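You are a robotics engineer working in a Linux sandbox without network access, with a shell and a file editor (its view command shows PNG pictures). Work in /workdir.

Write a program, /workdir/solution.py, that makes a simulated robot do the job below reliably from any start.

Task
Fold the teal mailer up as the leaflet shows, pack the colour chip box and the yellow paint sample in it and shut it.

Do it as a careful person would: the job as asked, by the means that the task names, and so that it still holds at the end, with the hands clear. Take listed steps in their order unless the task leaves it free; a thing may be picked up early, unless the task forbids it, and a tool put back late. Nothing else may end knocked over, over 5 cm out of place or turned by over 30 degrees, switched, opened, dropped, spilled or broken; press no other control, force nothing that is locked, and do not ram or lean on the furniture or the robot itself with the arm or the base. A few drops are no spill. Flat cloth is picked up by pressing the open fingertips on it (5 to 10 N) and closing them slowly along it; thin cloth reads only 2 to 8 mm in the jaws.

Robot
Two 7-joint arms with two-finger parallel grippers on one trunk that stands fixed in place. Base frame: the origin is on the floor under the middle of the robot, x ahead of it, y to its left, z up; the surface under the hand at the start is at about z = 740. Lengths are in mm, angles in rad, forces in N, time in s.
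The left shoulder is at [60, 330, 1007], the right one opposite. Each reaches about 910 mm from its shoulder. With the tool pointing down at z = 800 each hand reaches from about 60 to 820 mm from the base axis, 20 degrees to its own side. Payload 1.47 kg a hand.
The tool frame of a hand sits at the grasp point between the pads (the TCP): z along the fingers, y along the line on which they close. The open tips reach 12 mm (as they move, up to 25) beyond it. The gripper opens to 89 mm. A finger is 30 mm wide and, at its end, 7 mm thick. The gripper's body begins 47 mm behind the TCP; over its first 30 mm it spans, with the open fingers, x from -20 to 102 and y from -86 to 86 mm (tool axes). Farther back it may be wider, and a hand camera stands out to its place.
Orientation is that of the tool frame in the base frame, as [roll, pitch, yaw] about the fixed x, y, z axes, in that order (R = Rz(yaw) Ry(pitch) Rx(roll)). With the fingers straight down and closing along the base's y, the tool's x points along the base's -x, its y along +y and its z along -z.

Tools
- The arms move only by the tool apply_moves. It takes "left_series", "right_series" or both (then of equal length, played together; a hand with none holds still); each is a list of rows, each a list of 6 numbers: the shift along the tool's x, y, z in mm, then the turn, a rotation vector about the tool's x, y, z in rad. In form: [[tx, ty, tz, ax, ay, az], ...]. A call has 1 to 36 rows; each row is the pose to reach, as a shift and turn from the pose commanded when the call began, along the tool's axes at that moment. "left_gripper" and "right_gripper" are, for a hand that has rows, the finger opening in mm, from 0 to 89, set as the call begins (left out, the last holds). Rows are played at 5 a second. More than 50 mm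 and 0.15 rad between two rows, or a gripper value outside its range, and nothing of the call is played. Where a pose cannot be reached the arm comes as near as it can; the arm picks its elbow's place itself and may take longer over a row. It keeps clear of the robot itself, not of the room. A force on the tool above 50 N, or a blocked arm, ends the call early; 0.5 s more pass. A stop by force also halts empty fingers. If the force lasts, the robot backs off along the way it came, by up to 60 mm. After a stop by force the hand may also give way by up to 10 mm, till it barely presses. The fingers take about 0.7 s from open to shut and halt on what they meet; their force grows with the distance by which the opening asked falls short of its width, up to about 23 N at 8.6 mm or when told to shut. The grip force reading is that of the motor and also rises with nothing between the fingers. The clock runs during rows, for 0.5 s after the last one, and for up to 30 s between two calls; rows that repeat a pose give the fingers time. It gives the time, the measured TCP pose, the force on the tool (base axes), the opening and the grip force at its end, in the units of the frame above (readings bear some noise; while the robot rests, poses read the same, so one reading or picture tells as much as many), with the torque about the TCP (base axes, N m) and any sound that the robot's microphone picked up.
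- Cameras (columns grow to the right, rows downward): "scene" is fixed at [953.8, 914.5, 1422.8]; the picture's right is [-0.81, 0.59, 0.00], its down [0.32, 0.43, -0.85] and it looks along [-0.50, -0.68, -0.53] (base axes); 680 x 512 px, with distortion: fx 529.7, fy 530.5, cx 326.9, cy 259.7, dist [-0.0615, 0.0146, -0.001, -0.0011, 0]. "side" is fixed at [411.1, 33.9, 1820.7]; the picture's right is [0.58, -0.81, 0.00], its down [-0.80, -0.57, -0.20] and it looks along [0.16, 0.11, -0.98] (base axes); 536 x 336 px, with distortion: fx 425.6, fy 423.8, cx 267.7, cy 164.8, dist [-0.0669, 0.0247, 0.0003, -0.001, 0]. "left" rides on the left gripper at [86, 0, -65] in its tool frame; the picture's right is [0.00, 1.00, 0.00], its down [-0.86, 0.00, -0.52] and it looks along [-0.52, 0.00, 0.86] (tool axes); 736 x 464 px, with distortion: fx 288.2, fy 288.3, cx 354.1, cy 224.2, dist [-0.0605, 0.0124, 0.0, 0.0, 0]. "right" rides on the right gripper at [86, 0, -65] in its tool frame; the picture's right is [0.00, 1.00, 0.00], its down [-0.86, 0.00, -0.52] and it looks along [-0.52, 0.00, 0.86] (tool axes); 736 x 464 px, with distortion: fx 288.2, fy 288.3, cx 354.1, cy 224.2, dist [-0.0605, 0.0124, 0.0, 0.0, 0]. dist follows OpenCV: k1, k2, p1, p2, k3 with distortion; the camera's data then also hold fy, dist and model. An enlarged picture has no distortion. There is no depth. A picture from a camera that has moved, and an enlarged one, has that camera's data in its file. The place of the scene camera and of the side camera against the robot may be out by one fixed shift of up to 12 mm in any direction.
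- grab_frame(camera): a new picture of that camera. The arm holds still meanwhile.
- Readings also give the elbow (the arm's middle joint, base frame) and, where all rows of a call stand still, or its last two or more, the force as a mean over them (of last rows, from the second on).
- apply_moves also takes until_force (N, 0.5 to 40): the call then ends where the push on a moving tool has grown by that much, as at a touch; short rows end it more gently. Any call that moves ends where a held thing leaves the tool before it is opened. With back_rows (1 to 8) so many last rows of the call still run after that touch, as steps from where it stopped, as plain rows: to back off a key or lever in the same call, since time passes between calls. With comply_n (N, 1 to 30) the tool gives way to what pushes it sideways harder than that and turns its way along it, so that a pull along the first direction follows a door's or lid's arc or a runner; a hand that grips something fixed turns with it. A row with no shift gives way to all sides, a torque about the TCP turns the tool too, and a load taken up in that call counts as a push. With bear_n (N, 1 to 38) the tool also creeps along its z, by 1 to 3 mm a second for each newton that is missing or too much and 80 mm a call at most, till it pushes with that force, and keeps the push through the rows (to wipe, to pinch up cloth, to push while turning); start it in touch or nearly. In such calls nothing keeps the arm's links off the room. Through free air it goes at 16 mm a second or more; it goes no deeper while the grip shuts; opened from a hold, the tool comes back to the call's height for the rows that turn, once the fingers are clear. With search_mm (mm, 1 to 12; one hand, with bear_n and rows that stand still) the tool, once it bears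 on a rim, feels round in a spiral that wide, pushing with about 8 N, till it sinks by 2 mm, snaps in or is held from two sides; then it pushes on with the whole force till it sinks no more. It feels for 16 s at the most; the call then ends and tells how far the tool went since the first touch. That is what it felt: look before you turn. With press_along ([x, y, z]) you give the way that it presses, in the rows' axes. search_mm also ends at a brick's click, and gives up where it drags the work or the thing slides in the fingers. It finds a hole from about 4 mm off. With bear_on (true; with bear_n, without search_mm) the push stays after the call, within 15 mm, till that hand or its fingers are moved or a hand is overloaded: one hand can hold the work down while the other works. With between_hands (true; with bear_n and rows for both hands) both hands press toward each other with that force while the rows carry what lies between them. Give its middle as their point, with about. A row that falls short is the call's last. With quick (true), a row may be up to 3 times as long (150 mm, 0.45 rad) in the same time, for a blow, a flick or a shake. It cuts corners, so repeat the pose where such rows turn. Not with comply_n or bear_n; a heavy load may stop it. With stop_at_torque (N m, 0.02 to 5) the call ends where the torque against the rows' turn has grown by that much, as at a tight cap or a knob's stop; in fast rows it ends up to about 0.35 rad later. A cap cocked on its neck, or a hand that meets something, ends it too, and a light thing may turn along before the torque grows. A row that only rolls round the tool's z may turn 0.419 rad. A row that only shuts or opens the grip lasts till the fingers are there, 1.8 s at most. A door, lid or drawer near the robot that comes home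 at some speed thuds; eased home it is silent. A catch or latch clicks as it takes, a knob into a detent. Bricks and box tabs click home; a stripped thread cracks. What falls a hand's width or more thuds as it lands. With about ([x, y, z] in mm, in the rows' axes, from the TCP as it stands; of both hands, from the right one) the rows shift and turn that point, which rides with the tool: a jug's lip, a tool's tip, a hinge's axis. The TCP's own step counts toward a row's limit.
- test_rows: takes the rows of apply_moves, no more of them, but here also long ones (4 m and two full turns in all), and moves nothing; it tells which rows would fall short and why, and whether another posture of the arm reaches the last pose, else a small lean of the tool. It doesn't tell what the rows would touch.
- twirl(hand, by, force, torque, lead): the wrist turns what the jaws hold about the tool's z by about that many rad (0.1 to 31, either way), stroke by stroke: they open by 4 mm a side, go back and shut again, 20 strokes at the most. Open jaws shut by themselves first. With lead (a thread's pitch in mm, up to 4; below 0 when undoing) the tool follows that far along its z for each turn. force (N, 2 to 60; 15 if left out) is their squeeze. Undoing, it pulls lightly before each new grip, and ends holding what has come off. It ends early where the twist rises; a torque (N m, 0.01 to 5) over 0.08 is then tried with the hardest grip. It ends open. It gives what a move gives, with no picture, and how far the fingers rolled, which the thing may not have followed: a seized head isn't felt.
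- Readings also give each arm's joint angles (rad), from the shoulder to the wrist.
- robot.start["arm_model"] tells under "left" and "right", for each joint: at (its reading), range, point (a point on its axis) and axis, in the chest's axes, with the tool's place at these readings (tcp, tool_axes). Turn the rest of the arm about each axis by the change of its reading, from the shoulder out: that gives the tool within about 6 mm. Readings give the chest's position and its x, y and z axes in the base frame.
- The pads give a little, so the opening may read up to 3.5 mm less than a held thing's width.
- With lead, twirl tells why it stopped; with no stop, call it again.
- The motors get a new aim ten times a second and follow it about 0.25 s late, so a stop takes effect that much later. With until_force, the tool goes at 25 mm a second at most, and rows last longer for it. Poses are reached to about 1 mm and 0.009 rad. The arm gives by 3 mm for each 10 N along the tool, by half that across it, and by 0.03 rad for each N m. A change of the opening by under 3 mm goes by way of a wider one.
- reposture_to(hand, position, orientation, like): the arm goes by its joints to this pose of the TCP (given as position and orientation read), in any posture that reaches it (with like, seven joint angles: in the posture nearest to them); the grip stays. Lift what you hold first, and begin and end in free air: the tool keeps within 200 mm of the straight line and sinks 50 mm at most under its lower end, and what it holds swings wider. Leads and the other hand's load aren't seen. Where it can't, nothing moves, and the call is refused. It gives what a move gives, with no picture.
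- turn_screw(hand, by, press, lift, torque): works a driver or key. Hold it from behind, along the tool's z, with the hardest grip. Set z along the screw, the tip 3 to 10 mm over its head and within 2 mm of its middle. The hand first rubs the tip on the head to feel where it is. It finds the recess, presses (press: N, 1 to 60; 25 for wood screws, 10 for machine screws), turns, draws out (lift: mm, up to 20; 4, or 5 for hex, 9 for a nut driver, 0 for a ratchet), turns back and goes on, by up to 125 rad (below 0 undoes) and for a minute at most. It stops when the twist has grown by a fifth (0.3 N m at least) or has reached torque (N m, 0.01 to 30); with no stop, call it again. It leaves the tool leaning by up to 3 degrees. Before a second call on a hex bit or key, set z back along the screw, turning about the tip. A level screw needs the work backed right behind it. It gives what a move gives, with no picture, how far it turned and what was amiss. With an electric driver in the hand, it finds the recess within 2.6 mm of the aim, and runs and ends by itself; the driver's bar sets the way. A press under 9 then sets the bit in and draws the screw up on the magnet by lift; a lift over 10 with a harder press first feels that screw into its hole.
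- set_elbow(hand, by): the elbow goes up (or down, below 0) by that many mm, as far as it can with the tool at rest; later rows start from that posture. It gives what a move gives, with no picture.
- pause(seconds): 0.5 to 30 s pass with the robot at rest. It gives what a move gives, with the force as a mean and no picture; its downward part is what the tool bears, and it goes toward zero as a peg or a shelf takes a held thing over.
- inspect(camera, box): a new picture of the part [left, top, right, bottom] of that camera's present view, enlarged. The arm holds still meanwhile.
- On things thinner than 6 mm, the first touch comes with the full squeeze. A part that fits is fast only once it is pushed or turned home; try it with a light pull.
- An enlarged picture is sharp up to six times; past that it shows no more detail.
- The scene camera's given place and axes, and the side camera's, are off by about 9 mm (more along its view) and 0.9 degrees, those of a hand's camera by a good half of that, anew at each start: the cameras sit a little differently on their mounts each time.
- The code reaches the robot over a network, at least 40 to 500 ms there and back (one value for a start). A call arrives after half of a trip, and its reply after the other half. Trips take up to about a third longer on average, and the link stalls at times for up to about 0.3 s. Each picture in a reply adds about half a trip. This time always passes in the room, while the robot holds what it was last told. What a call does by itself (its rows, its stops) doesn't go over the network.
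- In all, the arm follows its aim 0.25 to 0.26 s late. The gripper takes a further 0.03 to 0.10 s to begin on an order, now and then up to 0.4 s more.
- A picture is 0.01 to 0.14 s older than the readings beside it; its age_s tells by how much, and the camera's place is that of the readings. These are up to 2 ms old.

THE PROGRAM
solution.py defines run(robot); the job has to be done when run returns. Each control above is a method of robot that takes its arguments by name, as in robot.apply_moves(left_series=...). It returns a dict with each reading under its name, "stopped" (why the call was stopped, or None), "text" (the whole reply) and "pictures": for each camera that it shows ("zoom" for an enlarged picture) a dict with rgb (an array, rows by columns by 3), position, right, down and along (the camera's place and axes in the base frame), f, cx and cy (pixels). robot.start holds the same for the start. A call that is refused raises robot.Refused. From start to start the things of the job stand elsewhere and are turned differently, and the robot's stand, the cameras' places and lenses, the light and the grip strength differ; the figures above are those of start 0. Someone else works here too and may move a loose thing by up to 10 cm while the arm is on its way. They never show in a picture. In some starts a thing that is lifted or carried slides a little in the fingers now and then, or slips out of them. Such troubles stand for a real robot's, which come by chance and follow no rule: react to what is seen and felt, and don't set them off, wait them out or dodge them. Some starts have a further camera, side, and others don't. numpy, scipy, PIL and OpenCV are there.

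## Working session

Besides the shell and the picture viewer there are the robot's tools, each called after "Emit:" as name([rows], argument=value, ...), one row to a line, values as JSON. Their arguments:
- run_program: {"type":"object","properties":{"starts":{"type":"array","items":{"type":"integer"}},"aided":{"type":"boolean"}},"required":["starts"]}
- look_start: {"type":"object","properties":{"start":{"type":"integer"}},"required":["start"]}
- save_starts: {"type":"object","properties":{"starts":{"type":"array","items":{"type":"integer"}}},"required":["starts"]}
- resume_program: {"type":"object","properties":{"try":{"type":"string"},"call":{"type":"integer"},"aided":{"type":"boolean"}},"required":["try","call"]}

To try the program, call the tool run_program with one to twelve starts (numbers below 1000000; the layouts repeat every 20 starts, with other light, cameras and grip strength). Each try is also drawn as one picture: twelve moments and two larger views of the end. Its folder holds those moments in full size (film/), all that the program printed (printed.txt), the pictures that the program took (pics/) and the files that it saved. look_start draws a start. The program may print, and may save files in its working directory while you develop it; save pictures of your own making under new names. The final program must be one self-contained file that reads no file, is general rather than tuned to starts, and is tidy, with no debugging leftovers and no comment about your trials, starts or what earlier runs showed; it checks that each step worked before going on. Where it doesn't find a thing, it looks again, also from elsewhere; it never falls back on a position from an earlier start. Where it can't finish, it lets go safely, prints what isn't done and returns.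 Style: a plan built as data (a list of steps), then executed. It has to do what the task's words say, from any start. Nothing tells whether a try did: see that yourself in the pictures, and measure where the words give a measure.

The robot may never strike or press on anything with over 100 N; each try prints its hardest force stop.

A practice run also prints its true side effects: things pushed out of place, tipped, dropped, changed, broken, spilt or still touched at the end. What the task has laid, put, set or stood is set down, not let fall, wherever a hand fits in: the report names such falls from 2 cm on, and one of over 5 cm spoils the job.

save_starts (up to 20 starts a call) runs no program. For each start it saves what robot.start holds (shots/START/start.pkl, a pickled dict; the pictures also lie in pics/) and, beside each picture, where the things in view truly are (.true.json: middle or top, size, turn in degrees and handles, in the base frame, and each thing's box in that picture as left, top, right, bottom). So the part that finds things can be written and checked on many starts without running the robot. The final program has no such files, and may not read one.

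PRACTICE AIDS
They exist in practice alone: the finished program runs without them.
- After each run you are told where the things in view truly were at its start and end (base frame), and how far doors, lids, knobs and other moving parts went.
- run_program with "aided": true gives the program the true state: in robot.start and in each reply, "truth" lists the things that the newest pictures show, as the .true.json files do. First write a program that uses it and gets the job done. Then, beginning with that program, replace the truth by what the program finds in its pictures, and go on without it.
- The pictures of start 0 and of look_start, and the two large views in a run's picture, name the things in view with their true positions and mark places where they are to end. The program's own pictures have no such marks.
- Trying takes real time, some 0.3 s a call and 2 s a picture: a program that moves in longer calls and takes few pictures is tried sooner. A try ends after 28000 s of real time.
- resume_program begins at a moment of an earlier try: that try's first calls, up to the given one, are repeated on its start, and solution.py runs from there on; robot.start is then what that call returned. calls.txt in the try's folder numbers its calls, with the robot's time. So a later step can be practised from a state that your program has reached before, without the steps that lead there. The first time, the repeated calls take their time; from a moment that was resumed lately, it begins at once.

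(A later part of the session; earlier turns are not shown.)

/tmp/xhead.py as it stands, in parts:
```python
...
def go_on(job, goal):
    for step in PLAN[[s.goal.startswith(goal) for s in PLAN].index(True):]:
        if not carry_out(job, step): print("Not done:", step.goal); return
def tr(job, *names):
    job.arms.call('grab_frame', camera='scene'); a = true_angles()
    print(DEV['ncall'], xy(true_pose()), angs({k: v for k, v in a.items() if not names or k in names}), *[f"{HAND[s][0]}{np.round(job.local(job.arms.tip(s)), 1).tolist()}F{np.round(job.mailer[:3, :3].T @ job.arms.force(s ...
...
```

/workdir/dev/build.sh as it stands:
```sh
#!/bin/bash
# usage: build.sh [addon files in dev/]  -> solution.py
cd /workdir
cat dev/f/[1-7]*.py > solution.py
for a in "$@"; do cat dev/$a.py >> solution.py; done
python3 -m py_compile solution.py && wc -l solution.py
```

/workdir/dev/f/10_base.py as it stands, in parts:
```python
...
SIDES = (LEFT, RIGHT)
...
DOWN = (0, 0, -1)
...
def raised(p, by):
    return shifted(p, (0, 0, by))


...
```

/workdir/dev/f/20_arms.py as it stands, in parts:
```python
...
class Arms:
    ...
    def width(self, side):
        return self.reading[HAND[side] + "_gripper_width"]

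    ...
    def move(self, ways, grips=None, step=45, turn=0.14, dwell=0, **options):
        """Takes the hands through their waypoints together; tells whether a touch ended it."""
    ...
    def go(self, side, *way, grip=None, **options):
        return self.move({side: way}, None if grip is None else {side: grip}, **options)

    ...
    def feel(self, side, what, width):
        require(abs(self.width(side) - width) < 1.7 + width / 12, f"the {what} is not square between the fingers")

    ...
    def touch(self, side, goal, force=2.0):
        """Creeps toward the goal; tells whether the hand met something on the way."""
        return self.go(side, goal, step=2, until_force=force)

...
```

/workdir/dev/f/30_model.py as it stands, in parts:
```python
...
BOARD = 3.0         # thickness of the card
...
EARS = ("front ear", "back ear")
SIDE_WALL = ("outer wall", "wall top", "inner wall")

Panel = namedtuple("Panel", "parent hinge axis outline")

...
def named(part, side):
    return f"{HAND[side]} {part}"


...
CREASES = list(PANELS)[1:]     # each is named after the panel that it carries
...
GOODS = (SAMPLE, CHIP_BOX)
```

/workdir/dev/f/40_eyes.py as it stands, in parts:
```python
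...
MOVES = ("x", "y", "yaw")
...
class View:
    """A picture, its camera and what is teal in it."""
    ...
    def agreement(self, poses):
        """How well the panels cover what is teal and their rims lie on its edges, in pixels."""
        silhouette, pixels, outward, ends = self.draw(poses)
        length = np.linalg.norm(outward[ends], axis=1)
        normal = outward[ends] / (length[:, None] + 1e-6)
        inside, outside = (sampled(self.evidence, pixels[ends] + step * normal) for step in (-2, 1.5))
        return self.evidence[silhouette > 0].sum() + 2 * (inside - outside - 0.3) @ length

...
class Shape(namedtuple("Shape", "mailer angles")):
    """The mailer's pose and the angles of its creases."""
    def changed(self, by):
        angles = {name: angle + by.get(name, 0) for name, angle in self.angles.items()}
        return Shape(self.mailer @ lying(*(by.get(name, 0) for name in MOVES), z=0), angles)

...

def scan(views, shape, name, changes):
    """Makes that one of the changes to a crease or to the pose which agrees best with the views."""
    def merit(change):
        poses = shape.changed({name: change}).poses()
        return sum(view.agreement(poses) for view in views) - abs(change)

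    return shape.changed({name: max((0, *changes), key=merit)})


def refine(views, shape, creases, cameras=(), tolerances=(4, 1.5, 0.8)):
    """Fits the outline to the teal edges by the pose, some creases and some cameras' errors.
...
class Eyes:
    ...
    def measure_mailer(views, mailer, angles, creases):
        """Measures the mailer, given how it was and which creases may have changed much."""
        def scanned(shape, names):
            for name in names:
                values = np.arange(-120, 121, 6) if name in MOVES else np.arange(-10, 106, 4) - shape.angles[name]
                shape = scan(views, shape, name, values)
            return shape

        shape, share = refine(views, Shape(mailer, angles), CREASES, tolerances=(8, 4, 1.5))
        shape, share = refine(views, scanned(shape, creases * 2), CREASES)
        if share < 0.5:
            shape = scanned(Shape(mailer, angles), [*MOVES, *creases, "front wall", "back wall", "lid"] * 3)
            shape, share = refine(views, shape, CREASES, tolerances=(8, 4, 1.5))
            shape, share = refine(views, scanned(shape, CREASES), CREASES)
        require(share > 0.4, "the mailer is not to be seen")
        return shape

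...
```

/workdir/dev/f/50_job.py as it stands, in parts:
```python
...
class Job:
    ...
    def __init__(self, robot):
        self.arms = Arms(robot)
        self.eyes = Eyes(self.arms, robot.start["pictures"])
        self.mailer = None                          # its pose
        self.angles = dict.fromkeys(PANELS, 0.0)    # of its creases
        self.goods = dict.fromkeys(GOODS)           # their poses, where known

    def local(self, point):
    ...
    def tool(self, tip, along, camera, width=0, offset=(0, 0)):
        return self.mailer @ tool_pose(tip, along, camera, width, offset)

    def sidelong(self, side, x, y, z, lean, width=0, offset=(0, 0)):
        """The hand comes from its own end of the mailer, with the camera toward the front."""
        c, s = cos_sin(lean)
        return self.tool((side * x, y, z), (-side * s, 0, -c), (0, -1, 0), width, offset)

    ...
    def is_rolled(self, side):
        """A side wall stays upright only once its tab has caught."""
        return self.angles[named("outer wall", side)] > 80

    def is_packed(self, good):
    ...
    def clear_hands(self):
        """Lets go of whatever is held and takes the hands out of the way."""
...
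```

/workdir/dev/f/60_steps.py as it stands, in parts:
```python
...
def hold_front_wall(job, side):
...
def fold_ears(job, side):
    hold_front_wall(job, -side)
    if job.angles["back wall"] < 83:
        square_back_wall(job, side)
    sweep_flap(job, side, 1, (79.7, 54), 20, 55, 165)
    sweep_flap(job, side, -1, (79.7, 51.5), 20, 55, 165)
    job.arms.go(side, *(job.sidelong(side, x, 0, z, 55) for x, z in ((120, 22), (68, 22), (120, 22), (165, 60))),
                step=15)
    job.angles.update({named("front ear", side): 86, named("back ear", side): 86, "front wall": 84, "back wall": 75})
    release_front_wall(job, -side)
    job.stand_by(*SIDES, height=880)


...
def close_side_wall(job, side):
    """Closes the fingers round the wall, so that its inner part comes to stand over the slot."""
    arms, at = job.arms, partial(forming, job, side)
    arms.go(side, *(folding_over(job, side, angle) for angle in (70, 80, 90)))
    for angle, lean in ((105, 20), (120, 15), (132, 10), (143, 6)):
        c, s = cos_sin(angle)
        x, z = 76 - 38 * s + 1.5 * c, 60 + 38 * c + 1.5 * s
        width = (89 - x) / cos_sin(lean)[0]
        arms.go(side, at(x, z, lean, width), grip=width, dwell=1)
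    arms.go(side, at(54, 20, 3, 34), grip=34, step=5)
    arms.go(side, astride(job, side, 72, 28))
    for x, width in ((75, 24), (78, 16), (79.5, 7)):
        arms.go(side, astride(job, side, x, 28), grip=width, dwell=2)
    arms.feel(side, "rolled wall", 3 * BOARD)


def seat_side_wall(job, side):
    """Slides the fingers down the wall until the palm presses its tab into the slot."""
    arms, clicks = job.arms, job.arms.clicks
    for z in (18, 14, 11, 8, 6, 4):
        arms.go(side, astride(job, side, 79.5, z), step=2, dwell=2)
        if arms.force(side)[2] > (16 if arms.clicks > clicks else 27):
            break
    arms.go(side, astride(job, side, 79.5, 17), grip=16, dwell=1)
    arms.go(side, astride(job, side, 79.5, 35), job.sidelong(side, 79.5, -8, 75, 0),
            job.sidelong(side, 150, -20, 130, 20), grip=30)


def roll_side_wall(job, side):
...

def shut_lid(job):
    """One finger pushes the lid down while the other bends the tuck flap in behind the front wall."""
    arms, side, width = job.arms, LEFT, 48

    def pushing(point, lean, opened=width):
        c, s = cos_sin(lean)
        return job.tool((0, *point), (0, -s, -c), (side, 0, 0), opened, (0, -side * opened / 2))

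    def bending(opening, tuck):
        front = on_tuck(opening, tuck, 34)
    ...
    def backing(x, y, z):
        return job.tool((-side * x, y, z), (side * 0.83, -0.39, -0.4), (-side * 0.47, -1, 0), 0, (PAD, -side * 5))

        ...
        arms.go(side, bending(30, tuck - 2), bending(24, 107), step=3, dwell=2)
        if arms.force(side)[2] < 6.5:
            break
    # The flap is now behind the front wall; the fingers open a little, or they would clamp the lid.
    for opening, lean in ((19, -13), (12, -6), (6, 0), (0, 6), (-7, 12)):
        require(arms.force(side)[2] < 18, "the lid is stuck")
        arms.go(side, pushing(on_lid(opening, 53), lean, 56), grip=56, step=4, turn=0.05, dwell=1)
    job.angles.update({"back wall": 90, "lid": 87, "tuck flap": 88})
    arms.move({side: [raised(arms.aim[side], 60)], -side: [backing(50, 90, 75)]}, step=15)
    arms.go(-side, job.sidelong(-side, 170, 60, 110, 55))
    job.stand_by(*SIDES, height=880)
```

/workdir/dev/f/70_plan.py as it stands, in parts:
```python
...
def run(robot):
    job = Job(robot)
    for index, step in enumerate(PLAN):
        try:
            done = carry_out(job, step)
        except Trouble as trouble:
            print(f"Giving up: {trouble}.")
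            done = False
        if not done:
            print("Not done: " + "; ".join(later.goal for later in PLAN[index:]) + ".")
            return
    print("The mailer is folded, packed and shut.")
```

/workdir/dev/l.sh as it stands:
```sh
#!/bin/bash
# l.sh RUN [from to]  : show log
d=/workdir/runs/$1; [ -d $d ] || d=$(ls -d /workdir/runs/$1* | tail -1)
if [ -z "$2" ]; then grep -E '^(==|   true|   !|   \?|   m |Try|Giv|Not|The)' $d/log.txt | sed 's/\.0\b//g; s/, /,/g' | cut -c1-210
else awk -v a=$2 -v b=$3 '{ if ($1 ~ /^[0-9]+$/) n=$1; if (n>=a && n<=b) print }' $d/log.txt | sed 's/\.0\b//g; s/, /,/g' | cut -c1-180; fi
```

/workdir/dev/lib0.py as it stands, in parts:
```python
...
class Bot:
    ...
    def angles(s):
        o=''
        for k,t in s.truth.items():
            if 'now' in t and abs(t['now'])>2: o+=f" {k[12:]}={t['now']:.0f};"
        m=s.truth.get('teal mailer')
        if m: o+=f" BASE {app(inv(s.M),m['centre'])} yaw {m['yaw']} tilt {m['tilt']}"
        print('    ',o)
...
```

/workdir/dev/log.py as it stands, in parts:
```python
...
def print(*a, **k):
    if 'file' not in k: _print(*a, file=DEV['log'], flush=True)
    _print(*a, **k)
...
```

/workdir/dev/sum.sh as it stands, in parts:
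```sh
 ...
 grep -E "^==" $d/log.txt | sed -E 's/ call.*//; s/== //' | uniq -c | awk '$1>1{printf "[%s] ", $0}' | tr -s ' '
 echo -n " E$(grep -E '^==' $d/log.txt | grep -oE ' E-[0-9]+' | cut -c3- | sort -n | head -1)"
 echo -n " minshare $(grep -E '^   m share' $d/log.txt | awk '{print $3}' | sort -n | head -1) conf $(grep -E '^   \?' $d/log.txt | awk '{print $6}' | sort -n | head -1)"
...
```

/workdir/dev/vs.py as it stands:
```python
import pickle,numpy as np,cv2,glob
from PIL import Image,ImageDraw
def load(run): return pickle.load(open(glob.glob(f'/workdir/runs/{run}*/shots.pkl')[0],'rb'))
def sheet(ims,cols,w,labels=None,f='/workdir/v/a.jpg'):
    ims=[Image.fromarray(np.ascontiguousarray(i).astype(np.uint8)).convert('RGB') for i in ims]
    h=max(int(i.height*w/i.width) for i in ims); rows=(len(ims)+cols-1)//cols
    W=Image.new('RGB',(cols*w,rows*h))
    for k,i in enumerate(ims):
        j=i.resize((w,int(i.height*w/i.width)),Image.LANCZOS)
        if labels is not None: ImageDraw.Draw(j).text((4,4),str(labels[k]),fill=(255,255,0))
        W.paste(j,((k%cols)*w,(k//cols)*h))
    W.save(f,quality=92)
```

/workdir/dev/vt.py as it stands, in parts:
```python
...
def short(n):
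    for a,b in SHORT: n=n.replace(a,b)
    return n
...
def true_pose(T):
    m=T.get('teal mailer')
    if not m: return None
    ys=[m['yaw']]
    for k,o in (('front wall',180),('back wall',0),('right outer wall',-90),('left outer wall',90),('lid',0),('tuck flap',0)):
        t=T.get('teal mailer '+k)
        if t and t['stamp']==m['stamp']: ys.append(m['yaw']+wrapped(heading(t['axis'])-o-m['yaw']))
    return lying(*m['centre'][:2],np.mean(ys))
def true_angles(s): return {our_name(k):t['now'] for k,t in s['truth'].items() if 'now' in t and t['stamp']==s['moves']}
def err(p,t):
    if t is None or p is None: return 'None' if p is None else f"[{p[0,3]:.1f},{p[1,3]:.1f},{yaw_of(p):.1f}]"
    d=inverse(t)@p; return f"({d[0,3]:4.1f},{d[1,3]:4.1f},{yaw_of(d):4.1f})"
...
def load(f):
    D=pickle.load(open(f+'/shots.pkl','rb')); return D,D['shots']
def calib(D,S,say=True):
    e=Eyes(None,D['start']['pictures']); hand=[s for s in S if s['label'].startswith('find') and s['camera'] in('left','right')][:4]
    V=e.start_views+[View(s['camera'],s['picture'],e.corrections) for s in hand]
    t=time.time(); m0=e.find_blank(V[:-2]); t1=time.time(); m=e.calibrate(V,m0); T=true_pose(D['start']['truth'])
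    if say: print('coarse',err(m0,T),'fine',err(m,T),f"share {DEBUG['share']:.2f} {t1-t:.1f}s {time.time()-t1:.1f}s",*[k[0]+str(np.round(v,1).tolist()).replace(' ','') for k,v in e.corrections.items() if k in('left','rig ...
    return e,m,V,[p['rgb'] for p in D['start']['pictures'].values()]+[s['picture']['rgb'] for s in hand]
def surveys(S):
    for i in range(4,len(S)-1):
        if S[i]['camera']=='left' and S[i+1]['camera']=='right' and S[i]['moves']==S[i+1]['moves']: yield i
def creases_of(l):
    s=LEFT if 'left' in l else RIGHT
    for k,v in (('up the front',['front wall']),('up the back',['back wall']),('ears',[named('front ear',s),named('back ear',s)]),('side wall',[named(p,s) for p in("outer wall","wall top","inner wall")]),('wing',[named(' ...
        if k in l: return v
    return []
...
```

```bash
cd /workdir
python3 - <<'E'
import re
def sub(f,a,b):
    s=open(f).read(); assert s.count(a)==1,(f,a,s.count(a)); open(f,'w').write(s.replace(a,b))
S='dev/f/60_steps.py'
sub(S,'''    arms.feel(side, "rolled wall", 3 * BOARD)
''','''    # The pads may bind the tab on the floor; it slips on when they let up.
    for _ in range(3):
        if arms.width(side) > 4 * BOARD:
            arms.go(side, grip=arms.width(side) + 4, dwell=1)
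            arms.go(side, grip=7, dwell=3)
    arms.feel(side, "rolled wall", 3 * BOARD + 1)
''')
sub(S,'''            job.sidelong(side, 150, -20, 130, 20), grip=30)
''','''            job.sidelong(side, 150, -20, 130, 20), grip=30)
    job.seated.add(side)
''')
sub(S,'''    hold_front_wall(job, -side)
    # The ear of a leaning''','''    job.seated.discard(side)
    hold_front_wall(job, -side)
    # The ear of a leaning''')
J='dev/f/50_job.py'
sub(J,'''        self.goods = dict.fromkeys(GOODS)           # their poses, where known
''','''        self.seated = set()                         # the side walls that have been pressed home
        self.goods = dict.fromkeys(GOODS)           # their poses, where known
''')
sub(J,'''        """A side wall stays upright only once its tab has caught."""
        return self.angles[named("outer wall", side)] > 80
''','''        """A side wall that was pressed home stays upright only if its tab has caught."""
        return side in self.seated and self.angles[named("outer wall", side)] > 80
''')
Y='dev/f/40_eyes.py'
sub(Y,'''def scan(views, shape, name, changes):
    """Makes that one of the changes to a crease or to the pose which agrees best with the views."""
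    def merit(change):
        poses = shape.changed({name: change}).poses()
        return sum(view.agreement(poses) for view in views) - abs(change)

    return shape.changed({name: max((0, *changes), key=merit)})
''','''def guesses(shape, name):
    """The changes worth trying to a crease or to the pose; a side wall also changes as a whole."""
    steps = np.arange(-120, 121, 6) if name in MOVES else np.arange(-10, 106, 4) - shape.angles[name]
    changes = [{name: step} for step in (0, *steps)]
    for parts in ([named(part, side) for part in SIDE_WALL] for side in SIDES):
        if name == parts[0]:
            changes += [{part: angle - shape.angles[part] for part, angle in zip(parts, rest)} for rest in SIDE_WALL_RESTS]
    return changes


def scanned(views, shape, names):
    """For one name after the other, makes that change which agrees best with the views."""
    def merit(change):
        poses = shape.changed(change).poses()
        return sum(view.agreement(poses) for view in views) - max(map(abs, change.values()))

    for name in names:
        shape = shape.changed(max(guesses(shape, name), key=merit))
    return shape
''')
sub(Y,'''        def scanned(shape, names):
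            for name in names:
                values = np.arange(-120, 121, 6) if name in MOVES else np.arange(-10, 106, 4) - shape.angles[name]
                shape = scan(views, shape, name, values)
            return shape

''','')
sub(Y,'refine(views, scanned(shape, creases * 2), CREASES)','refine(views, scanned(views, shape, creases * 2), CREASES)')
sub(Y,'shape = scanned(Shape(mailer, angles), [','shape = scanned(views, Shape(mailer, angles), [')
sub(Y,'refine(views, scanned(shape, CREASES), CREASES)','refine(views, scanned(views, shape, CREASES), CREASES)')
M='dev/f/30_model.py'
sub(M,'''SIDE_WALL = ("outer wall", "wall top", "inner wall")
''','''SIDE_WALL = ("outer wall", "wall top", "inner wall")
SIDE_WALL_RESTS = ((0, 0, 0), (45, 5, 0), (48, 25, 25), (50, 55, 55), (90, 90, 90))     # from flat to rolled in
''')
P='dev/f/70_plan.py'
sub(P,'''            print(f"Giving up: {trouble}.")
            done = False
''','''            print(f"Giving up: {trouble}.")
            done = False
            with suppress(Trouble):
                job.clear_hands()
''')
E
cat dev/vt.py; grep -n "scan(" dev/*.py dev/f/*.py | grep -v xx
```

```text
"""offline vision test: vt.py RUN... ; env D=1 draws"""
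import sys,os,glob,time,pickle; sys.path.insert(0,'/workdir/dev')
import numpy as np, cv2
from vs import sheet
exec(''.join(open(f).read() for f in sorted(glob.glob('/workdir/dev/f/[1-4]*.py'))))
SHORT = (('outer wall', 'h1'), ('wall top', 'h2'), ('inner wall', 'h3'), ('front ear', 'fe'), ('back ear', 'be'), ('front wall', 'FW'), ('back wall', 'BW'), ('tuck flap', 'tuck'), ('left ', 'L'), ('right ', 'R'))
def short(n):
    for a,b in SHORT: n=n.replace(a,b)
    return n
def our_name(n): return n[12:].replace('lid wing','wing').replace('left','@').replace('right','left').replace('@','right')
def true_pose(T):
    m=T.get('teal mailer')
    if not m: return None
    ys=[m['yaw']]
    for k,o in (('front wall',180),('back wall',0),('right outer wall',-90),('left outer wall',90),('lid',0),('tuck flap',0)):
        t=T.get('teal mailer '+k)
        if t and t['stamp']==m['stamp']: ys.append(m['yaw']+wrapped(heading(t['axis'])-o-m['yaw']))
    return lying(*m['centre'][:2],np.mean(ys))
def true_angles(s): return {our_name(k):t['now'] for k,t in s['truth'].items() if 'now' in t and t['stamp']==s['moves']}
def err(p,t):
    if t is None or p is None: return 'None' if p is None else f"[{p[0,3]:.1f},{p[1,3]:.1f},{yaw_of(p):.1f}]"
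    d=inverse(t)@p; return f"({d[0,3]:4.1f},{d[1,3]:4.1f},{yaw_of(d):4.1f})"
def draw(view,rgb,shape,z=2):
    im=cv2.resize(np.ascontiguousarray(rgb),None,fx=z,fy=z,interpolation=cv2.INTER_CUBIC); poses=shape.poses()
    _,R,_,o=view.draw(poses)
    for p,k in zip(R,o):
        cv2.circle(im,tuple(np.int32(((p+.5)*z-.5)*16)),16 if k else 8,(255,0,0) if k else (255,255,0),-1,cv2.LINE_AA,4)
    return im
def load(f):
    D=pickle.load(open(f+'/shots.pkl','rb')); return D,D['shots']
def calib(D,S,say=True):
    e=Eyes(None,D['start']['pictures']); hand=[s for s in S if s['label'].startswith('find') and s['camera'] in('left','right')][:4]
    V=e.start_views+[View(s['camera'],s['picture'],e.corrections) for s in hand]
    t=time.time(); m0=e.find_blank(V[:-2]); t1=time.time(); m=e.calibrate(V,m0); T=true_pose(D['start']['truth'])
    if say: print('coarse',err(m0,T),'fine',err(m,T),f"share {DEBUG['share']:.2f} {t1-t:.1f}s {time.time()-t1:.1f}s",*[k[0]+str(np.round(v,1).tolist()).replace(' ','') for k,v in e.corrections.items() if k in('left','right')])
    return e,m,V,[p['rgb'] for p in D['start']['pictures'].values()]+[s['picture']['rgb'] for s in hand]
def surveys(S):
    for i in range(4,len(S)-1):
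        if S[i]['camera']=='left' and S[i+1]['camera']=='right' and S[i]['moves']==S[i+1]['moves']: yield i
def creases_of(l):
    s=LEFT if 'left' in l else RIGHT
    for k,v in (('up the front',['front wall']),('up the back',['back wall']),('ears',[named('front ear',s),named('back ear',s)]),('side wall',[named(p,s) for p in("outer wall","wall top","inner wall")]),('wing',[named('wing',s)]),('tuck',['tuck flap']),('shut',['lid'])):
        if k in l: return v
    return []
if __name__=='__main__':
  for r in sys.argv[1:]:
    for f in sorted(glob.glob(f'/workdir/runs/{r}*')):
        D,S=load(f); print(f[14:],end=' '); e,m,V,rgbs=calib(D,S); ims=[]; lab=[]
        if os.environ.get('C'):
            if os.environ.get('D'): sheet([draw(v,r,Shape(m,dict.fromkeys(PANELS,0.))) for v,r in zip(V,rgbs)],2,900)
            continue
        for i in surveys(S):
            V=[View(s['camera'],s['picture'],e.corrections) for s in S[i:i+2]]; t=time.time()
            sh=e.measure_mailer(V,S[i]['mailer'],S[i]['angles'],creases_of(S[i]['label']))
            sc=S[i+2] if i+2<len(S) and S[i+2]['camera']=='scene' else S[i+1]; A=true_angles(sc)
            print(f"{i:3d} {S[i]['label'][-14:]:14s}",err(sh.mailer,true_pose(sc['truth'])),f"{DEBUG['share']:.2f} {time.time()-t:.1f}s",' '.join(f"{short(k)}={v:.0f}"+(f"({v-A[k]:+.0f})" if k in A else '') for k,v in sh.angles.items() if (k in A and abs(v-A[k])>3.5) or k in ('back wall','lid') or k in creases_of(S[i]['label']) or (k not in A and abs(v-S[i]['angles'][k])>3.5)))
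            if str(i) in os.environ.get('D','').split(','): ims+=[draw(v,s['picture']['rgb'],sh) for v,s in zip(V,S[i:i+2])]; lab+=[i,i+1]
        if ims: sheet(ims,2,900,lab)
```

```bash
cd /workdir; cat > /tmp/t3.py <<'E'
import sys
src=open('/workdir/dev/vt.py').read().split("if __name__")[0]; exec(src)
DEBUG={}
_r=refine
def refine(*a,**k):
    r=_r(*a,**k); DEBUG['share']=r[1]; return r
for r in sys.argv[1:]:
    f=glob.glob(f'/workdir/runs/{r}*')[0]
    D,S=load(f); print(f[14:],end=' '); e,m,V,rgbs=calib(D,S)
    for i in surveys(S):
        if 'side wall' not in S[i]['label']: continue
        V=[View(s['camera'],s['picture'],e.corrections,e.gains[s['camera']]) for s in S[i:i+2]]; t=time.time()
        cr=creases_of(S[i]['label'])
        try: sh=e.measure_mailer(V,S[i]['mailer'],S[i]['angles'],cr)
        except Trouble as x: print(i,x); continue
        sc=S[i+2] if i+2<len(S) and S[i+2]['camera']=='scene' else S[i+1]; A=true_angles(sc)
        print(f"{S[i]['ncall']:3d} {S[i]['label'][-14:]:14s}",err(sh.mailer,true_pose(sc['truth'])),f"{DEBUG['share']:.2f} {time.time()-t:.1f}s",' '.join(f"{short(k)}={S[i]['angles'][k]:.0f}>{sh.angles[k]:.0f}"+(f"[{A[k]:.0f}]" if k in A else '') for k in cr))
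E
python3 /tmp/t3.py 066_start158 066_start149 066_start157 051_start11 066_start122 066_start144 066_start155 2>&1 | cut -c1-170
```

```text
066_start158 coarse (-6.4,-0.3,-0.7) fine (-1.1, 0.7,-0.2) share 0.80 1.2s 5.4s r[-5.1,-3.0,4.1,0.1,0.8,0.0] l[2.7,6.1,6.7,-0.1,-0.2,-0.1]
066_start149 coarse ( 2.3,-1.6, 0.3) fine (-0.3,-0.1,-0.3) share 0.86 1.2s 5.3s r[0.5,2.2,0.4,0.1,0.0,-0.1] l[-2.7,-0.6,7.9,-0.1,0.2,0.3]
066_start157 coarse ( 1.2,-4.3,-0.3) fine ( 0.9,-0.3,-0.0) share 0.81 1.2s 5.0s r[-0.2,3.4,-2.5,0.5,0.4,0.2] l[4.5,-3.1,3.6,0.1,-0.2,0.3]
051_start11 coarse ( 0.8,-8.0,-0.3) fine ( 1.0,-1.9, 0.2) share 0.82 1.1s 5.0s r[2.7,-3.9,5.7,0.0,0.2,-0.2] l[-3.8,2.1,0.7,-0.0,-0.0,-0.4]
066_start122 coarse ( 2.2, 5.7,-1.6) fine ( 0.2, 0.1,-0.1) share 0.86 1.2s 4.9s r[1.1,4.7,-16.2,0.2,-0.7,-0.8] l[-2.0,2.8,5.2,-0.4,0.1,0.2]
066_start144 coarse ( 0.8, 4.9, 0.1) fine ( 0.2, 1.1,-0.2) share 0.82 1.1s 4.9s r[5.5,1.8,1.3,0.1,0.1,0.2] l[7.0,-0.2,3.5,-0.2,-0.6,-0.3]
066_start155 coarse (-0.8, 5.9, 0.0) fine (-0.7, 0.4, 0.0) share 0.82 1.2s 4.9s r[-1.6,0.2,1.3,-0.2,-0.5,0.3] l[5.4,2.3,-2.9,0.0,0.2,0.3]
```

```bash
cd /workdir; sed -i "s/if 'side wall' not in S\[i\]\['label'\]: continue/if not any(k in S[i]['label'] for k in ('side wall','ears','goods out')) or max(abs(S[i]['angles'][named('outer wall',s)]) for s in SIDES)<30: continue/; s/cr=creases_of(S\[i\]\['label'\])/sd=RIGHT if 'right' in S[i]['label'] else LEFT; cr=[named(p,sd) for p in SIDE_WALL]/" /tmp/t3.py; python3 /tmp/t3.py 066_start158 066_start149 066_start157 051_start11 066_start122 066_start144 066_start155 2>&1 | cut -c1-150 | sed 's/coarse.*//'
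```

```text
066_start158 
193  the left ears (-1.3, 1.6, 0.2) 0.83 3.3s Lh1=84>49[50] Lh2=3>59[57] Lh3=0>50[48]
207 the right ears (-1.2, 1.8, 0.2) 0.75 3.8s Rh1=5>6[5] Rh2=2>0[1] Rh3=-0>0[1]
211 the right ears (-1.3, 2.0, 0.2) 0.77 3.4s Rh1=6>6[5] Rh2=0>-0[1] Rh3=0>0[1]
225 the right ears (-2.1, 2.4, 0.5) 0.80 3.2s Rh1=6>5[5] Rh2=-0>0[1] Rh3=0>0[1]
229 the right ears (-2.2, 2.3, 0.4) 0.80 3.0s Rh1=5>5[5] Rh2=0>0[1] Rh3=0>0[1]
243 the right ears (-2.1, 2.6, 0.4) 0.81 3.0s Rh1=5>5[5] Rh2=0>0[1] Rh3=0>0[1]
247 the right ears (-2.1, 2.6, 0.4) 0.80 3.2s Rh1=5>5[5] Rh2=0>1[1] Rh3=0>0[1]
261 the right ears (-1.9, 2.6, 0.4) 0.82 3.3s Rh1=5>4[5] Rh2=1>2[1] Rh3=0>1[1]
265 the right ears (-2.1, 2.3, 0.5) 0.80 3.0s Rh1=4>5[5] Rh2=2>1[1] Rh3=1>0[1]
066_start149 
217  the left ears (-1.4, 2.4,-0.3) 0.77 3.0s Lh1=84>88[90] Lh2=2>60[70] Lh3=2>104[106]
256 the right ears (-1.1, 2.2,-0.1) 0.72 3.0s Rh1=90>92[90] Rh2=90>99[89] Rh3=90>90[90]
066_start157 
237  the left ears ( 0.2, 0.8, 0.1) 0.78 3.3s Lh1=90>-1[0] Lh2=90>3[0] Lh3=90>-2[0]
281  the left ears ( 0.6, 2.5, 0.2) 0.76 3.1s Lh1=90>94[90] Lh2=90>98[92] Lh3=90>90[87]
317 the right ears ( 0.2, 1.6,-0.1) 0.74 3.1s Rh1=90>88[90] Rh2=90>99[91] Rh3=90>91[88]
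051_start11 
277  the left ears ( 1.0, 1.1, 0.3) 0.71 3.0s Lh1=90>51[50] Lh2=90>81[46] Lh3=90>22[60]
281  the left ears ( 0.8, 1.1, 0.2) 0.73 3.0s Lh1=51>51[50] Lh2=63>70[46] Lh3=88>35[60]
315  the left ears ( 1.4, 1.0, 0.3) 0.77 3.0s Lh1=84>51[51] Lh2=60>63[41] Lh3=86>40[62]
319  the left ears ( 1.6, 1.1, 0.4) 0.77 3.0s Lh1=51>51[51] Lh2=64>61[41] Lh3=38>42[62]
355  the left ears ( 0.6, 0.9, 0.3) 0.77 3.0s Lh1=84>51[51] Lh2=61>64[48] Lh3=41>41[62]
359  the left ears ( 0.7, 0.9, 0.3) 0.77 3.2s Lh1=51>51[51] Lh2=65>58[48] Lh3=45>47[62]
393  the left ears ( 1.5, 0.9, 0.4) 0.73 3.1s Lh1=84>51[51] Lh2=61>81[44] Lh3=50>37[62]
397  the left ears ( 1.4, 0.9, 0.4) 0.73 3.3s Lh1=51>50[51] Lh2=82>86[44] Lh3=35>19[62]
066_start122 
196  the left ears (-1.1, 2.3,-0.4) 0.78 3.1s Lh1=90>93[90] Lh2=90>99[89] Lh3=90>91[90]
232 the right ears (-1.6, 2.4,-0.5) 0.78 2.9s Rh1=90>91[90] Rh2=90>57[93] Rh3=90>104[86]
066_start144 
174  the left ears ( 0.1, 0.9,-0.4) 0.79 3.2s Lh1=90>91[90] Lh2=90>97[91] Lh3=90>89[88]
211 the right ears ( 0.8, 0.9,-0.2) 0.79 3.1s Rh1=90>88[90] Rh2=90>99[90] Rh3=90>91[89]
066_start155 
191  the left ears ( 0.6, 1.0, 0.2) 0.85 3.9s Lh1=90>91[90] Lh2=90>98[89] Lh3=90>90[91]
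227 the right ears (-0.2, 0.8, 0.2) 0.85 3.0s Rh1=90>91[90] Rh2=90>99[91] Rh3=90>90[88]
```

```bash
cd /workdir; python3 - <<'E'
def sub(f,a,b):
    s=open(f).read(); assert s.count(a)==1,(f,a,s.count(a)); open(f,'w').write(s.replace(a,b))
S='dev/f/60_steps.py'
sub(S,'''    arms.move({side: [raised(arms.aim[side], 60)], -side: [backing(50, 90, 75)]}, step=15)
    arms.go(-side, job.sidelong(-side, 170, 60, 110, 55))
''','''    square_front_wall(job, side)
    arms.go(-side, backing(50, 90, 75), job.sidelong(-side, 170, 60, 110, 55), step=25)
''')
sub(S,'''def shut_lid(job):
''','''def square_front_wall(job, side):
    """With the back of a finger, pushes in the front wall, which the tuck flap has bent outward."""
    def at(y, z):
        return job.tool((side * 25, y, z), DOWN, (side, 0, 0))

    arms = job.arms
    arms.go(side, raised(arms.aim[side], 35), step=15)
    arms.go(side, at(-85, 90), at(-85, 42), grip=0, step=25)
    arms.touch(side, at(-58, 42), 4)
    arms.go(side, at(-74, 42), step=3)
    arms.go(side, at(-85, 42), at(-85, 100))


def shut_lid(job):
''')
E
grep -E "^==" runs/056_start7/log.txt | cut -c1-60 | tail -8; ls runs/056_start7/state_394.pkl
dev/x.sh runs/056_start7/state_394.pkl log <<'EOF'
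job.seated.update(SIDES)
global square_front_wall
_sq = square_front_wall
N = ('front wall', 'back wall', 'lid', 'tuck flap')
def square_front_wall(job, side):
    tr(job, *N); _sq(job, side); tr(job, *N)
go_on(job, 'shut'); tr(job, *N)
EOF
```

```text
== pack the colour chip box call 330 t=560 cpu=42 E-311 clic
== fold the lid's left wing call 351 t=594 cpu=46 E-312 clic
== fold the lid's right wing call 371 t=628 cpu=49 E-312 cli
== fold the tuck flap call 394 t=666 cpu=52 E-304 clicks 2 M
== shut the lid call 440 t=732 cpu=61 E-317 clicks 2 M(516.7
== shut the lid call 483 t=805 cpu=70 E-566 clicks 2 M(513.1
== shut the lid call 525 t=870 cpu=77 E-400 clicks 2 M(520.6
== shut the lid call 571 t=941 cpu=85 E-414 clicks 2 M(525.5
runs/056_start7/state_394.pkl
1780 solution.py
```

Emit:
resume_program(try="056_start7", call=394, aided=true)

```text
start 7: the program ran to its end; ended at 735 s after 38 calls; force stops 0; side effects: none; picture: runs/068_start7/film.png
truly, at the start (base frame, mm): teal mailer middle [592.0, 101.0, 741.0], turned -172.0 degrees; colour chip box middle [547.0, -385.0, 748.0], turned 72.0 degrees; teal mailer inside top [593.0, 97.0, 743.0], turned -172.0 degrees; yellow paint sample middle [476.0, 315.0, 750.0], turned 146.0 degrees; teal mailer right lid wing middle [523.0, -71.0, 741.0], turned to 0.0 degrees (shut 90.0, open 0.0); teal mailer front wall middle [580.0, 181.0, 741.0], turned to 0.0 degrees (shut 90.0, open 0.0); teal mailer left front ear middle [682.0, 195.0, 741.0], turned to -0.0 degrees (shut 90.0, open 0.0); teal mailer right back ear middle [502.0, 8.0, 741.0], turned to 0.0 degrees (shut 90.0, open 0.0); teal mailer right front ear middle [479.0, 165.0, 741.0], turned to -0.0 degrees (shut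 90.0, open 0.0); teal mailer tuck flap middle [626.0, -132.0, 741.0], turned to -0.0 degrees (shut 90.0, open 0.0); teal mailer lid middle [615.0, -57.0, 741.0], turned to -0.0 degrees (shut 90.0, open 0.0); teal mailer right inner wall middle [416.0, 75.0, 741.0], turned to -0.0 degrees (shut 90.0, open 0.0); teal mailer right wall top middle [448.0, 80.0, 741.0], turned to -0.0 degrees (shut 90.0, open 0.0); teal mailer left outer wall middle [704.0, 118.0, 741.0], turned to -0.0 degrees (shut 90.0, open 0.0); teal mailer back wall middle [604.0, 21.0, 741.0], turned to -0.0 degrees (shut 90.0, open 0.0); teal mailer right outer wall middle [480.0, 85.0, 741.0], turned to -0.0 degrees (shut 90.0, open 0.0)
truly, at the end (base frame, mm): teal mailer middle [527.0, 42.0, 741.0], turned 89.0 degrees; yellow paint sample middle [531.0, 248.0, 750.0], turned 156.0 degrees; teal mailer right wall top middle [528.0, 122.0, 801.0], turned to 89.2 degrees (shut 90.0, open 0.0); teal mailer left wall top middle [525.0, -38.0, 800.0], turned to 93.2 degrees (shut 90.0, open 0.0); teal mailer right outer wall middle [528.0, 125.0, 771.0], turned to 89.5 degrees (shut 90.0, open 0.0); teal mailer left outer wall middle [525.0, -42.0, 771.0], turned to 89.5 degrees (shut 90.0, open 0.0); teal mailer right inner wall middle [528.0, 118.0, 772.0], turned to 90.1 degrees (shut 90.0, open 0.0); teal mailer right lid wing middle [527.0, 114.0, 777.0], turned to 90.4 degrees (shut 90.0, open 0.0); teal mailer left lid wing middle [524.0, -31.0, 777.0], turned to 89.0 degrees (shut 90.0, open 0.0); teal mailer left inner wall middle [525.0, -35.0, 771.0], turned to 86.1 degrees (shut 90.0, open 0.0); teal mailer lid middle [526.0, 42.0, 798.0], turned to 91.3 degrees (shut 90.0, open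 0.0); teal mailer front wall middle [579.0, 41.0, 771.0], turned to 89.1 degrees (shut 90.0, open 0.0); teal mailer tuck flap middle [576.0, 41.0, 770.0], turned to 88.2 degrees (shut 90.0, open 0.0); teal mailer back wall middle [476.0, 43.0, 771.0], turned to 91.3 degrees (shut 90.0, open 0.0); mailer leaflet middle [923.0, 0.0, 873.0], turned -102.0 degrees
truly, parts that move: teal mailer right lid wing turns from 90 (shut) to 0 (open) degrees: 0 at the start, 0 to 172 on the way, 90.4 at the end; teal mailer front wall turns from 90 (shut) to 0 (open) degrees: 0 at the start, 0 to 144.2 on the way, 89.1 at the end; teal mailer left front ear turns from 90 (shut) to 0 (open) degrees: -0 at the start, -16.3 to 164.8 on the way, 89.4 at the end; teal mailer right back ear turns from 90 (shut) to 0 (open) degrees: 0 at the start, -46.8 to 161.1 on the way, 89.5 at the end; teal mailer right front ear turns from 90 (shut) to 0 (open) degrees: -0 at the start, -16.3 to 164.1 on the way, 89.4 at the end; teal mailer tuck flap turns from 90 (shut) to 0 (open) degrees: -0 at the start, -0 to 117.1 on the way, 88.2 at the end; teal mailer lid turns from 90 (shut) to 0 (open) degrees: -0 at the start, -37.7 to 91.4 on the way, 91.3 at the end; teal mailer right inner wall turns from 90 (shut) to 0 (open) degrees: -0 at the start, -0 to 108.2 on the way, 90.1 at the end
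22 (532.0,42.0,87.1) FW=84 BW=91 lid=91 tuck=88 l[-1.1, -23.9, 62.6]F[-0.5, 2.1, 6.0]w57.4 r[3.0, 68.9, 36.4]F[-0.5, 0.2, -0.4]w0.3
28 (527.0,42.0,88.9) FW=89 BW=91 lid=91 tuck=88 l[26.7, -86.4, 98.6]F[0.1, 0.6, -0.2]w0.3 r[3.0, 70.3, 36.0]F[-0.4, -0.1, 0.5]w0.3
38 (527.0,42.0,88.9) FW=89 BW=91 lid=91 tuck=88 l[189.3, -31.9, 149.4]F[-0.5, -0.7, 0.0]w0.3 r[-191.5, -36.9, 149.4]F[-0.6, -0.1, -0.5]w0.3
```

```bash
cd /workdir; dev/l.sh 056_start7 | grep -A1 -E "^== (pack|make room b|fold the tuck)" | sed -E 's/M\(.*\|/|/' | cut -c1-200; dev/l.sh 068_start7 20 32 | cut -c1-200
```

```text
== pack the yellow paint sample call 295 t=506 cpu=39 E-300 clicks 2 | (511.4,62.2,-0.4) (545.1,-382,71.8)
   true | (516,59,179) (547,-385,72)
--
== make room beside it call 305 t=522 cpu=40 E-297 clicks 2 | (511.4,79.4,-2.4) (545,-382.1,71.8)
   true | (516,77,-178) (547,-385,72)
--
== pack the colour chip box call 330 t=560 cpu=42 E-311 clicks 2 | (511.3,83.1,-1.9) (520.2,1.3,0.1)
   true | (517,77,-178) (523,17,-1)
--
== fold the tuck flap call 394 t=666 cpu=52 E-304 clicks 2 | (518.6,80.6,0.
   true | (521,75,-178) (528,15,-1)
  20 shut_lid L[0,-26.6,64.2] F[-0.9,-0.4,2.4] w55.6 q6=0.9 E-241
  21 shut_lid L[-1.1,-23.9,62.6] F[-0.5,2.1,6] w57.4 q6=0.8 E-241
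22 (532,42,87.1) FW=84 BW=91 lid=91 tuck=88 l[-1.1,-23.9,62.6]F[-0.5,2.1,6]w57.4 r[3,68.9,36.4]F[-0.5,0.2,-0.4]w0.3
  23 square_front_wall<square_front_wall L[0.8,-24.9,96.2] F[0,-0.6,-0.6] w55.6 q6=0.9 E-241
  24 square_front_wall<square_front_wall L[24.3,-85.9,41] F[0.3,0.3,1.4] w0.3 q6=1.1 E-241
  25 touch<square_front_wall L[25.7,-62.4,41.9] F[-0.3,-1.9,-0.3] w0.3 q6=1.1 E-244
  26 square_front_wall<square_front_wall L[24.5,-74,41.3] F[0.4,-0.2,-0.4] w0.3 q6=1.1 E-246
  27 square_front_wall<square_front_wall L[26.7,-86.4,98.6] F[0.1,0.6,-0.2] w0.3 q6=1.2 E-246
28 (527,42,88.9) FW=89 BW=91 lid=91 tuck=88 l[26.7,-86.4,98.6]F[0.1,0.6,-0.2]w0.3 r[3,70.3,36]F[-0.4,-0.1,0.5]w0.3
  29 shut_lid R[-171.7,61.4,109.8] F[-0.5,-0.1,0.6] w0.3 q6=1.1 E-321
  30 fly<stand_by L[95.4,-59.2,128.3] F[0.1,-0.5,-0.3] w0.3 q6=1.1 R[-186.5,-32.1,149.3] F[-0.5,1.2,0.9] w0.3 q6=1.4 E-306
   elbow left [ 270.  454. 1179.] [ 229.  308. 1252.]  [ 0.4 -0.5 -0.2] time_s: 726 left_position: [594.5,137.6,891] left_orientation: [3.01,0.319,0.831] 
  32 fly<stand_by L[177.1,-32.9,147.2] F[-1.1,-0,0.8] w0.3 q6=1.3 E-310
```

```bash
cd /workdir; for r in 142 152 157; do echo "--- $r"; grep -B9 -A14 "between the fingers" runs/066_start$r/log.txt | grep -v "^   m \|elbow" | sed 's/\.0\b//g; s/, /,/g' | sed -E 's/ E-[0-9]+//; s/ q6=[0-9.]+//g; s/(FW|BW|[LR](fe|be|h1|h2|h3))=-?[0-9]+ ?//g' | cut -c1-150; done
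```

```text
--- 142
== find the mailer and the goods call 14 t=23 cpu=10 clicks 0 M(547.7,84.9,-78.4) lid=10 Rwing=5 | (589.3,455.1,-57.9) (539.6,-328.4,-26.7)
   true M(550,85,-78.4)  | (589,459,-58) (542,-325,-25)
  15 fly<pick_up R[358.8,-68.9,136.6] F[-0.8,-0.5,-0.1] w73.1
  16 fly<pick_up R[402.9,-89.7,114.8] F[0.4,0.8,-0.2] w73.1
  18 fly<pick_up R[401.7,-93.3,57.7] F[0.8,-0.5,-0.1] w73.1
  20 pick_up<park R[402,-93,35.1] F[0.1,-0,0.7] w73.1
  21 touch<pick_up R[401,-93.8,14.3] F[-0.1,-0.3,0.5] w73.1
  22 take<pick_up R[400.8,-93.7,7.7] F[-0,0.1,0.1] w0.1
Trying to move the goods out of the way: the colour chip box is not square between the fingers.
  23 let_go<clear_hands L[-134.5,62.8,148] F[-0.2,-0.2,-0] w0
  24 clear_hands L[-172.1,86.7,203.5] F[0.8,0.8,-0.2] w0
  25 let_go<clear_hands R[400.8,-93.6,7.1] F[0.1,-0.1,0] w11.8
  26 clear_hands R[402.1,-94.3,79.4] F[-0.2,-0.2,-0.1] w11.8
  27 fly<stand_by L[-132.8,66.5,150.7] F[-0.1,-0.7,0] w0
  28 fly<stand_by R[283.1,-33,240.5] F[-0.3,0.3,0] w0
  29 fly<stand_by R[235.4,-8.9,150.9] F[-0.2,-0.2,-0.2] w0
== move the goods out of the way call 33 t=62 cpu=11 clicks 0 M(547.7,84.6,-78.4) lid=14 Rwing=6 | (589.1,455.1,-58.6) (500.6,-239,-36.8)
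   true M(550,85,-78.4)  | (589,459,-58) (505,-237,-37)
  34 fly<pick_up R[285.9,-75.8,138.1] F[1.2,-0.3,0.6] w73.2
  35 fly<pick_up R[307.4,-111.2,114] F[-0.6,-0.3,0.8] w73.2
  37 fly<pick_up R[306.8,-113.2,59.4] F[-0.3,-0.5,-0.2] w73.2
  39 pick_up<park R[305.1,-114.4,33.8] F[0.4,1.1,-0.4] w73.2
--- 152
== make room beside it call 260 t=447 cpu=41 clicks 2 M(534.5,38.3,90) | (521.2,79.2,1.6) (535.4,-482.9,25.5)
   true M(535,38,90) | (524,80,-176) (538,-492,30)
  261 fly<pick_up R[-484.6,-4.2,133.5] F[-0.9,0.2,0.1] w73.3
  262 fly<pick_up R[-521.2,-2,113.2] F[-0.1,0.4,0.6] w73.3
  264 fly<pick_up R[-533.4,-1.1,59.5] F[-0.4,0.1,0.3] w73.3
  266 pick_up<pack R[-533.1,-0.8,34.3] F[-0.5,-0.4,0.7] w73.3
  267 touch<pick_up R[-532.8,-0.4,13.6] F[0.2,0.2,-0.3] w73.3
  268 take<pick_up R[-533.4,0.8,7] F[0,-0,0] w0.1
Trying to pack the colour chip box: the colour chip box is not square between the fingers.
  269 let_go<clear_hands L[193.2,-25,150.2] F[-0.1,0.2,0] w0
  270 clear_hands L[233.4,-40.5,202.7] F[-0.8,0.1,-0.2] w0
  271 let_go<clear_hands R[-533.4,0.9,6.5] F[-0.1,-0.1,0.1] w12.1
  272 clear_hands R[-527.2,-7.4,78.2] F[-0.2,0.2,0] w12.1
  273 fly<stand_by L[192.9,-27.2,150.1] F[0.2,-0.4,-0.5] w0
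  274 fly<stand_by R[-257.5,-22.2,239.5] F[-0.7,-0.4,-0.1] w0
  275 fly<stand_by R[-187.1,-24.8,148.9] F[-0.5,-0.2,0.4] w0
== pack the colour chip box call 279 t=472 cpu=43 clicks 2 M(534.5,37.4,89.9) | (521.5,79.1,-3.2) (569.5,-569.9,21.3)
   true M(535,38,90) | (524,80,-176) (571,-571,22)
  280 fly<pick_up R[-525.4,-33.8,137.5] F[-0.1,0.7,-0.7] w73.2
  281 fly<pick_up R[-605.9,-35.9,115.6] F[-0.2,-0.1,0.6] w73.2
  283 fly<pick_up R[-609.7,-36.2,59.8] F[0.2,0.2,-0.6] w73.2
  285 pick_up<pack R[-609.9,-34.1,35.2] F[0.3,0,-0.5] w73.2
--- 157
== find the mailer and the goods call 14 t=22 cpu=11 clicks 0 M(494,-58.5,-79.4) lid=5 | (669.6,166.3,-58.4) (578,-315.3,87.2)
   true M(494,-58,-79.7)  | (671,165,-60) (581,-314,87)
  15 fly<pick_up L[-222.2,177.1,138.1] F[-1,-0.5,0.5] w67.9
  16 fly<pick_up L[-187.8,213.9,110.5] F[0.3,0.6,0] w67.9
  18 fly<pick_up L[-188.9,213.7,55.3] F[0.7,-0.6,1.3] w67.9
  20 pick_up<park L[-188.1,214.3,35.1] F[-0.1,0.5,-0.2] w68.3
  21 touch<pick_up L[-188.2,215.1,10.5] F[0.2,0.2,0.5] w68
  22 take<pick_up L[-188.2,215.1,5.2] F[-0.1,0.1,-0.2] w0
Trying to move the goods out of the way: the yellow paint sample is not square between the fingers.
  23 let_go<clear_hands L[-188.1,215,4.6] F[-0.1,-0,0.2] w12
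  24 clear_hands L[-189.2,214.5,76.8] F[0.5,0.8,-0.5] w12
  25 let_go<clear_hands R[102.5,48,150.2] F[0.1,-0,0.2] w0
  26 clear_hands R[145.8,53.8,203.5] F[-0.4,-0.1,-1] w0
  27 fly<stand_by R[102.5,48.1,150.9] F[-0.1,-1,1.2] w0
  28 fly<stand_by L[-235.1,159.1,238.7] F[0.2,0.8,0.2] w0.1
  29 fly<stand_by L[-270.8,118.4,151.5] F[0.2,0.2,0.5] w0.1
== move the goods out of the way call 33 t=58 cpu=13 clicks 0 M(493.8,-58.6,-79.4) lid=5 | (726.3,120.7,-65.9) (578,-315.3,87.1)
   true M(494,-58,-79.7)  | (728,120,-66) (581,-314,87)
  34 fly<pick_up L[-195.2,197.4,138.9] F[-0.6,0.1,0.5] w67.7
  35 fly<pick_up L[-133,262.5,112.7] F[0.3,1.1,0.6] w68.7
  37 fly<pick_up L[-133.2,262.6,53.6] F[0.3,0.7,0] w68.7
  39 pick_up<park L[-133.9,262.3,33.2] F[0.4,0,-0.5] w68.7
```

```bash
cd /workdir; dev/build.sh log
```

```text
1755 solution.py
```

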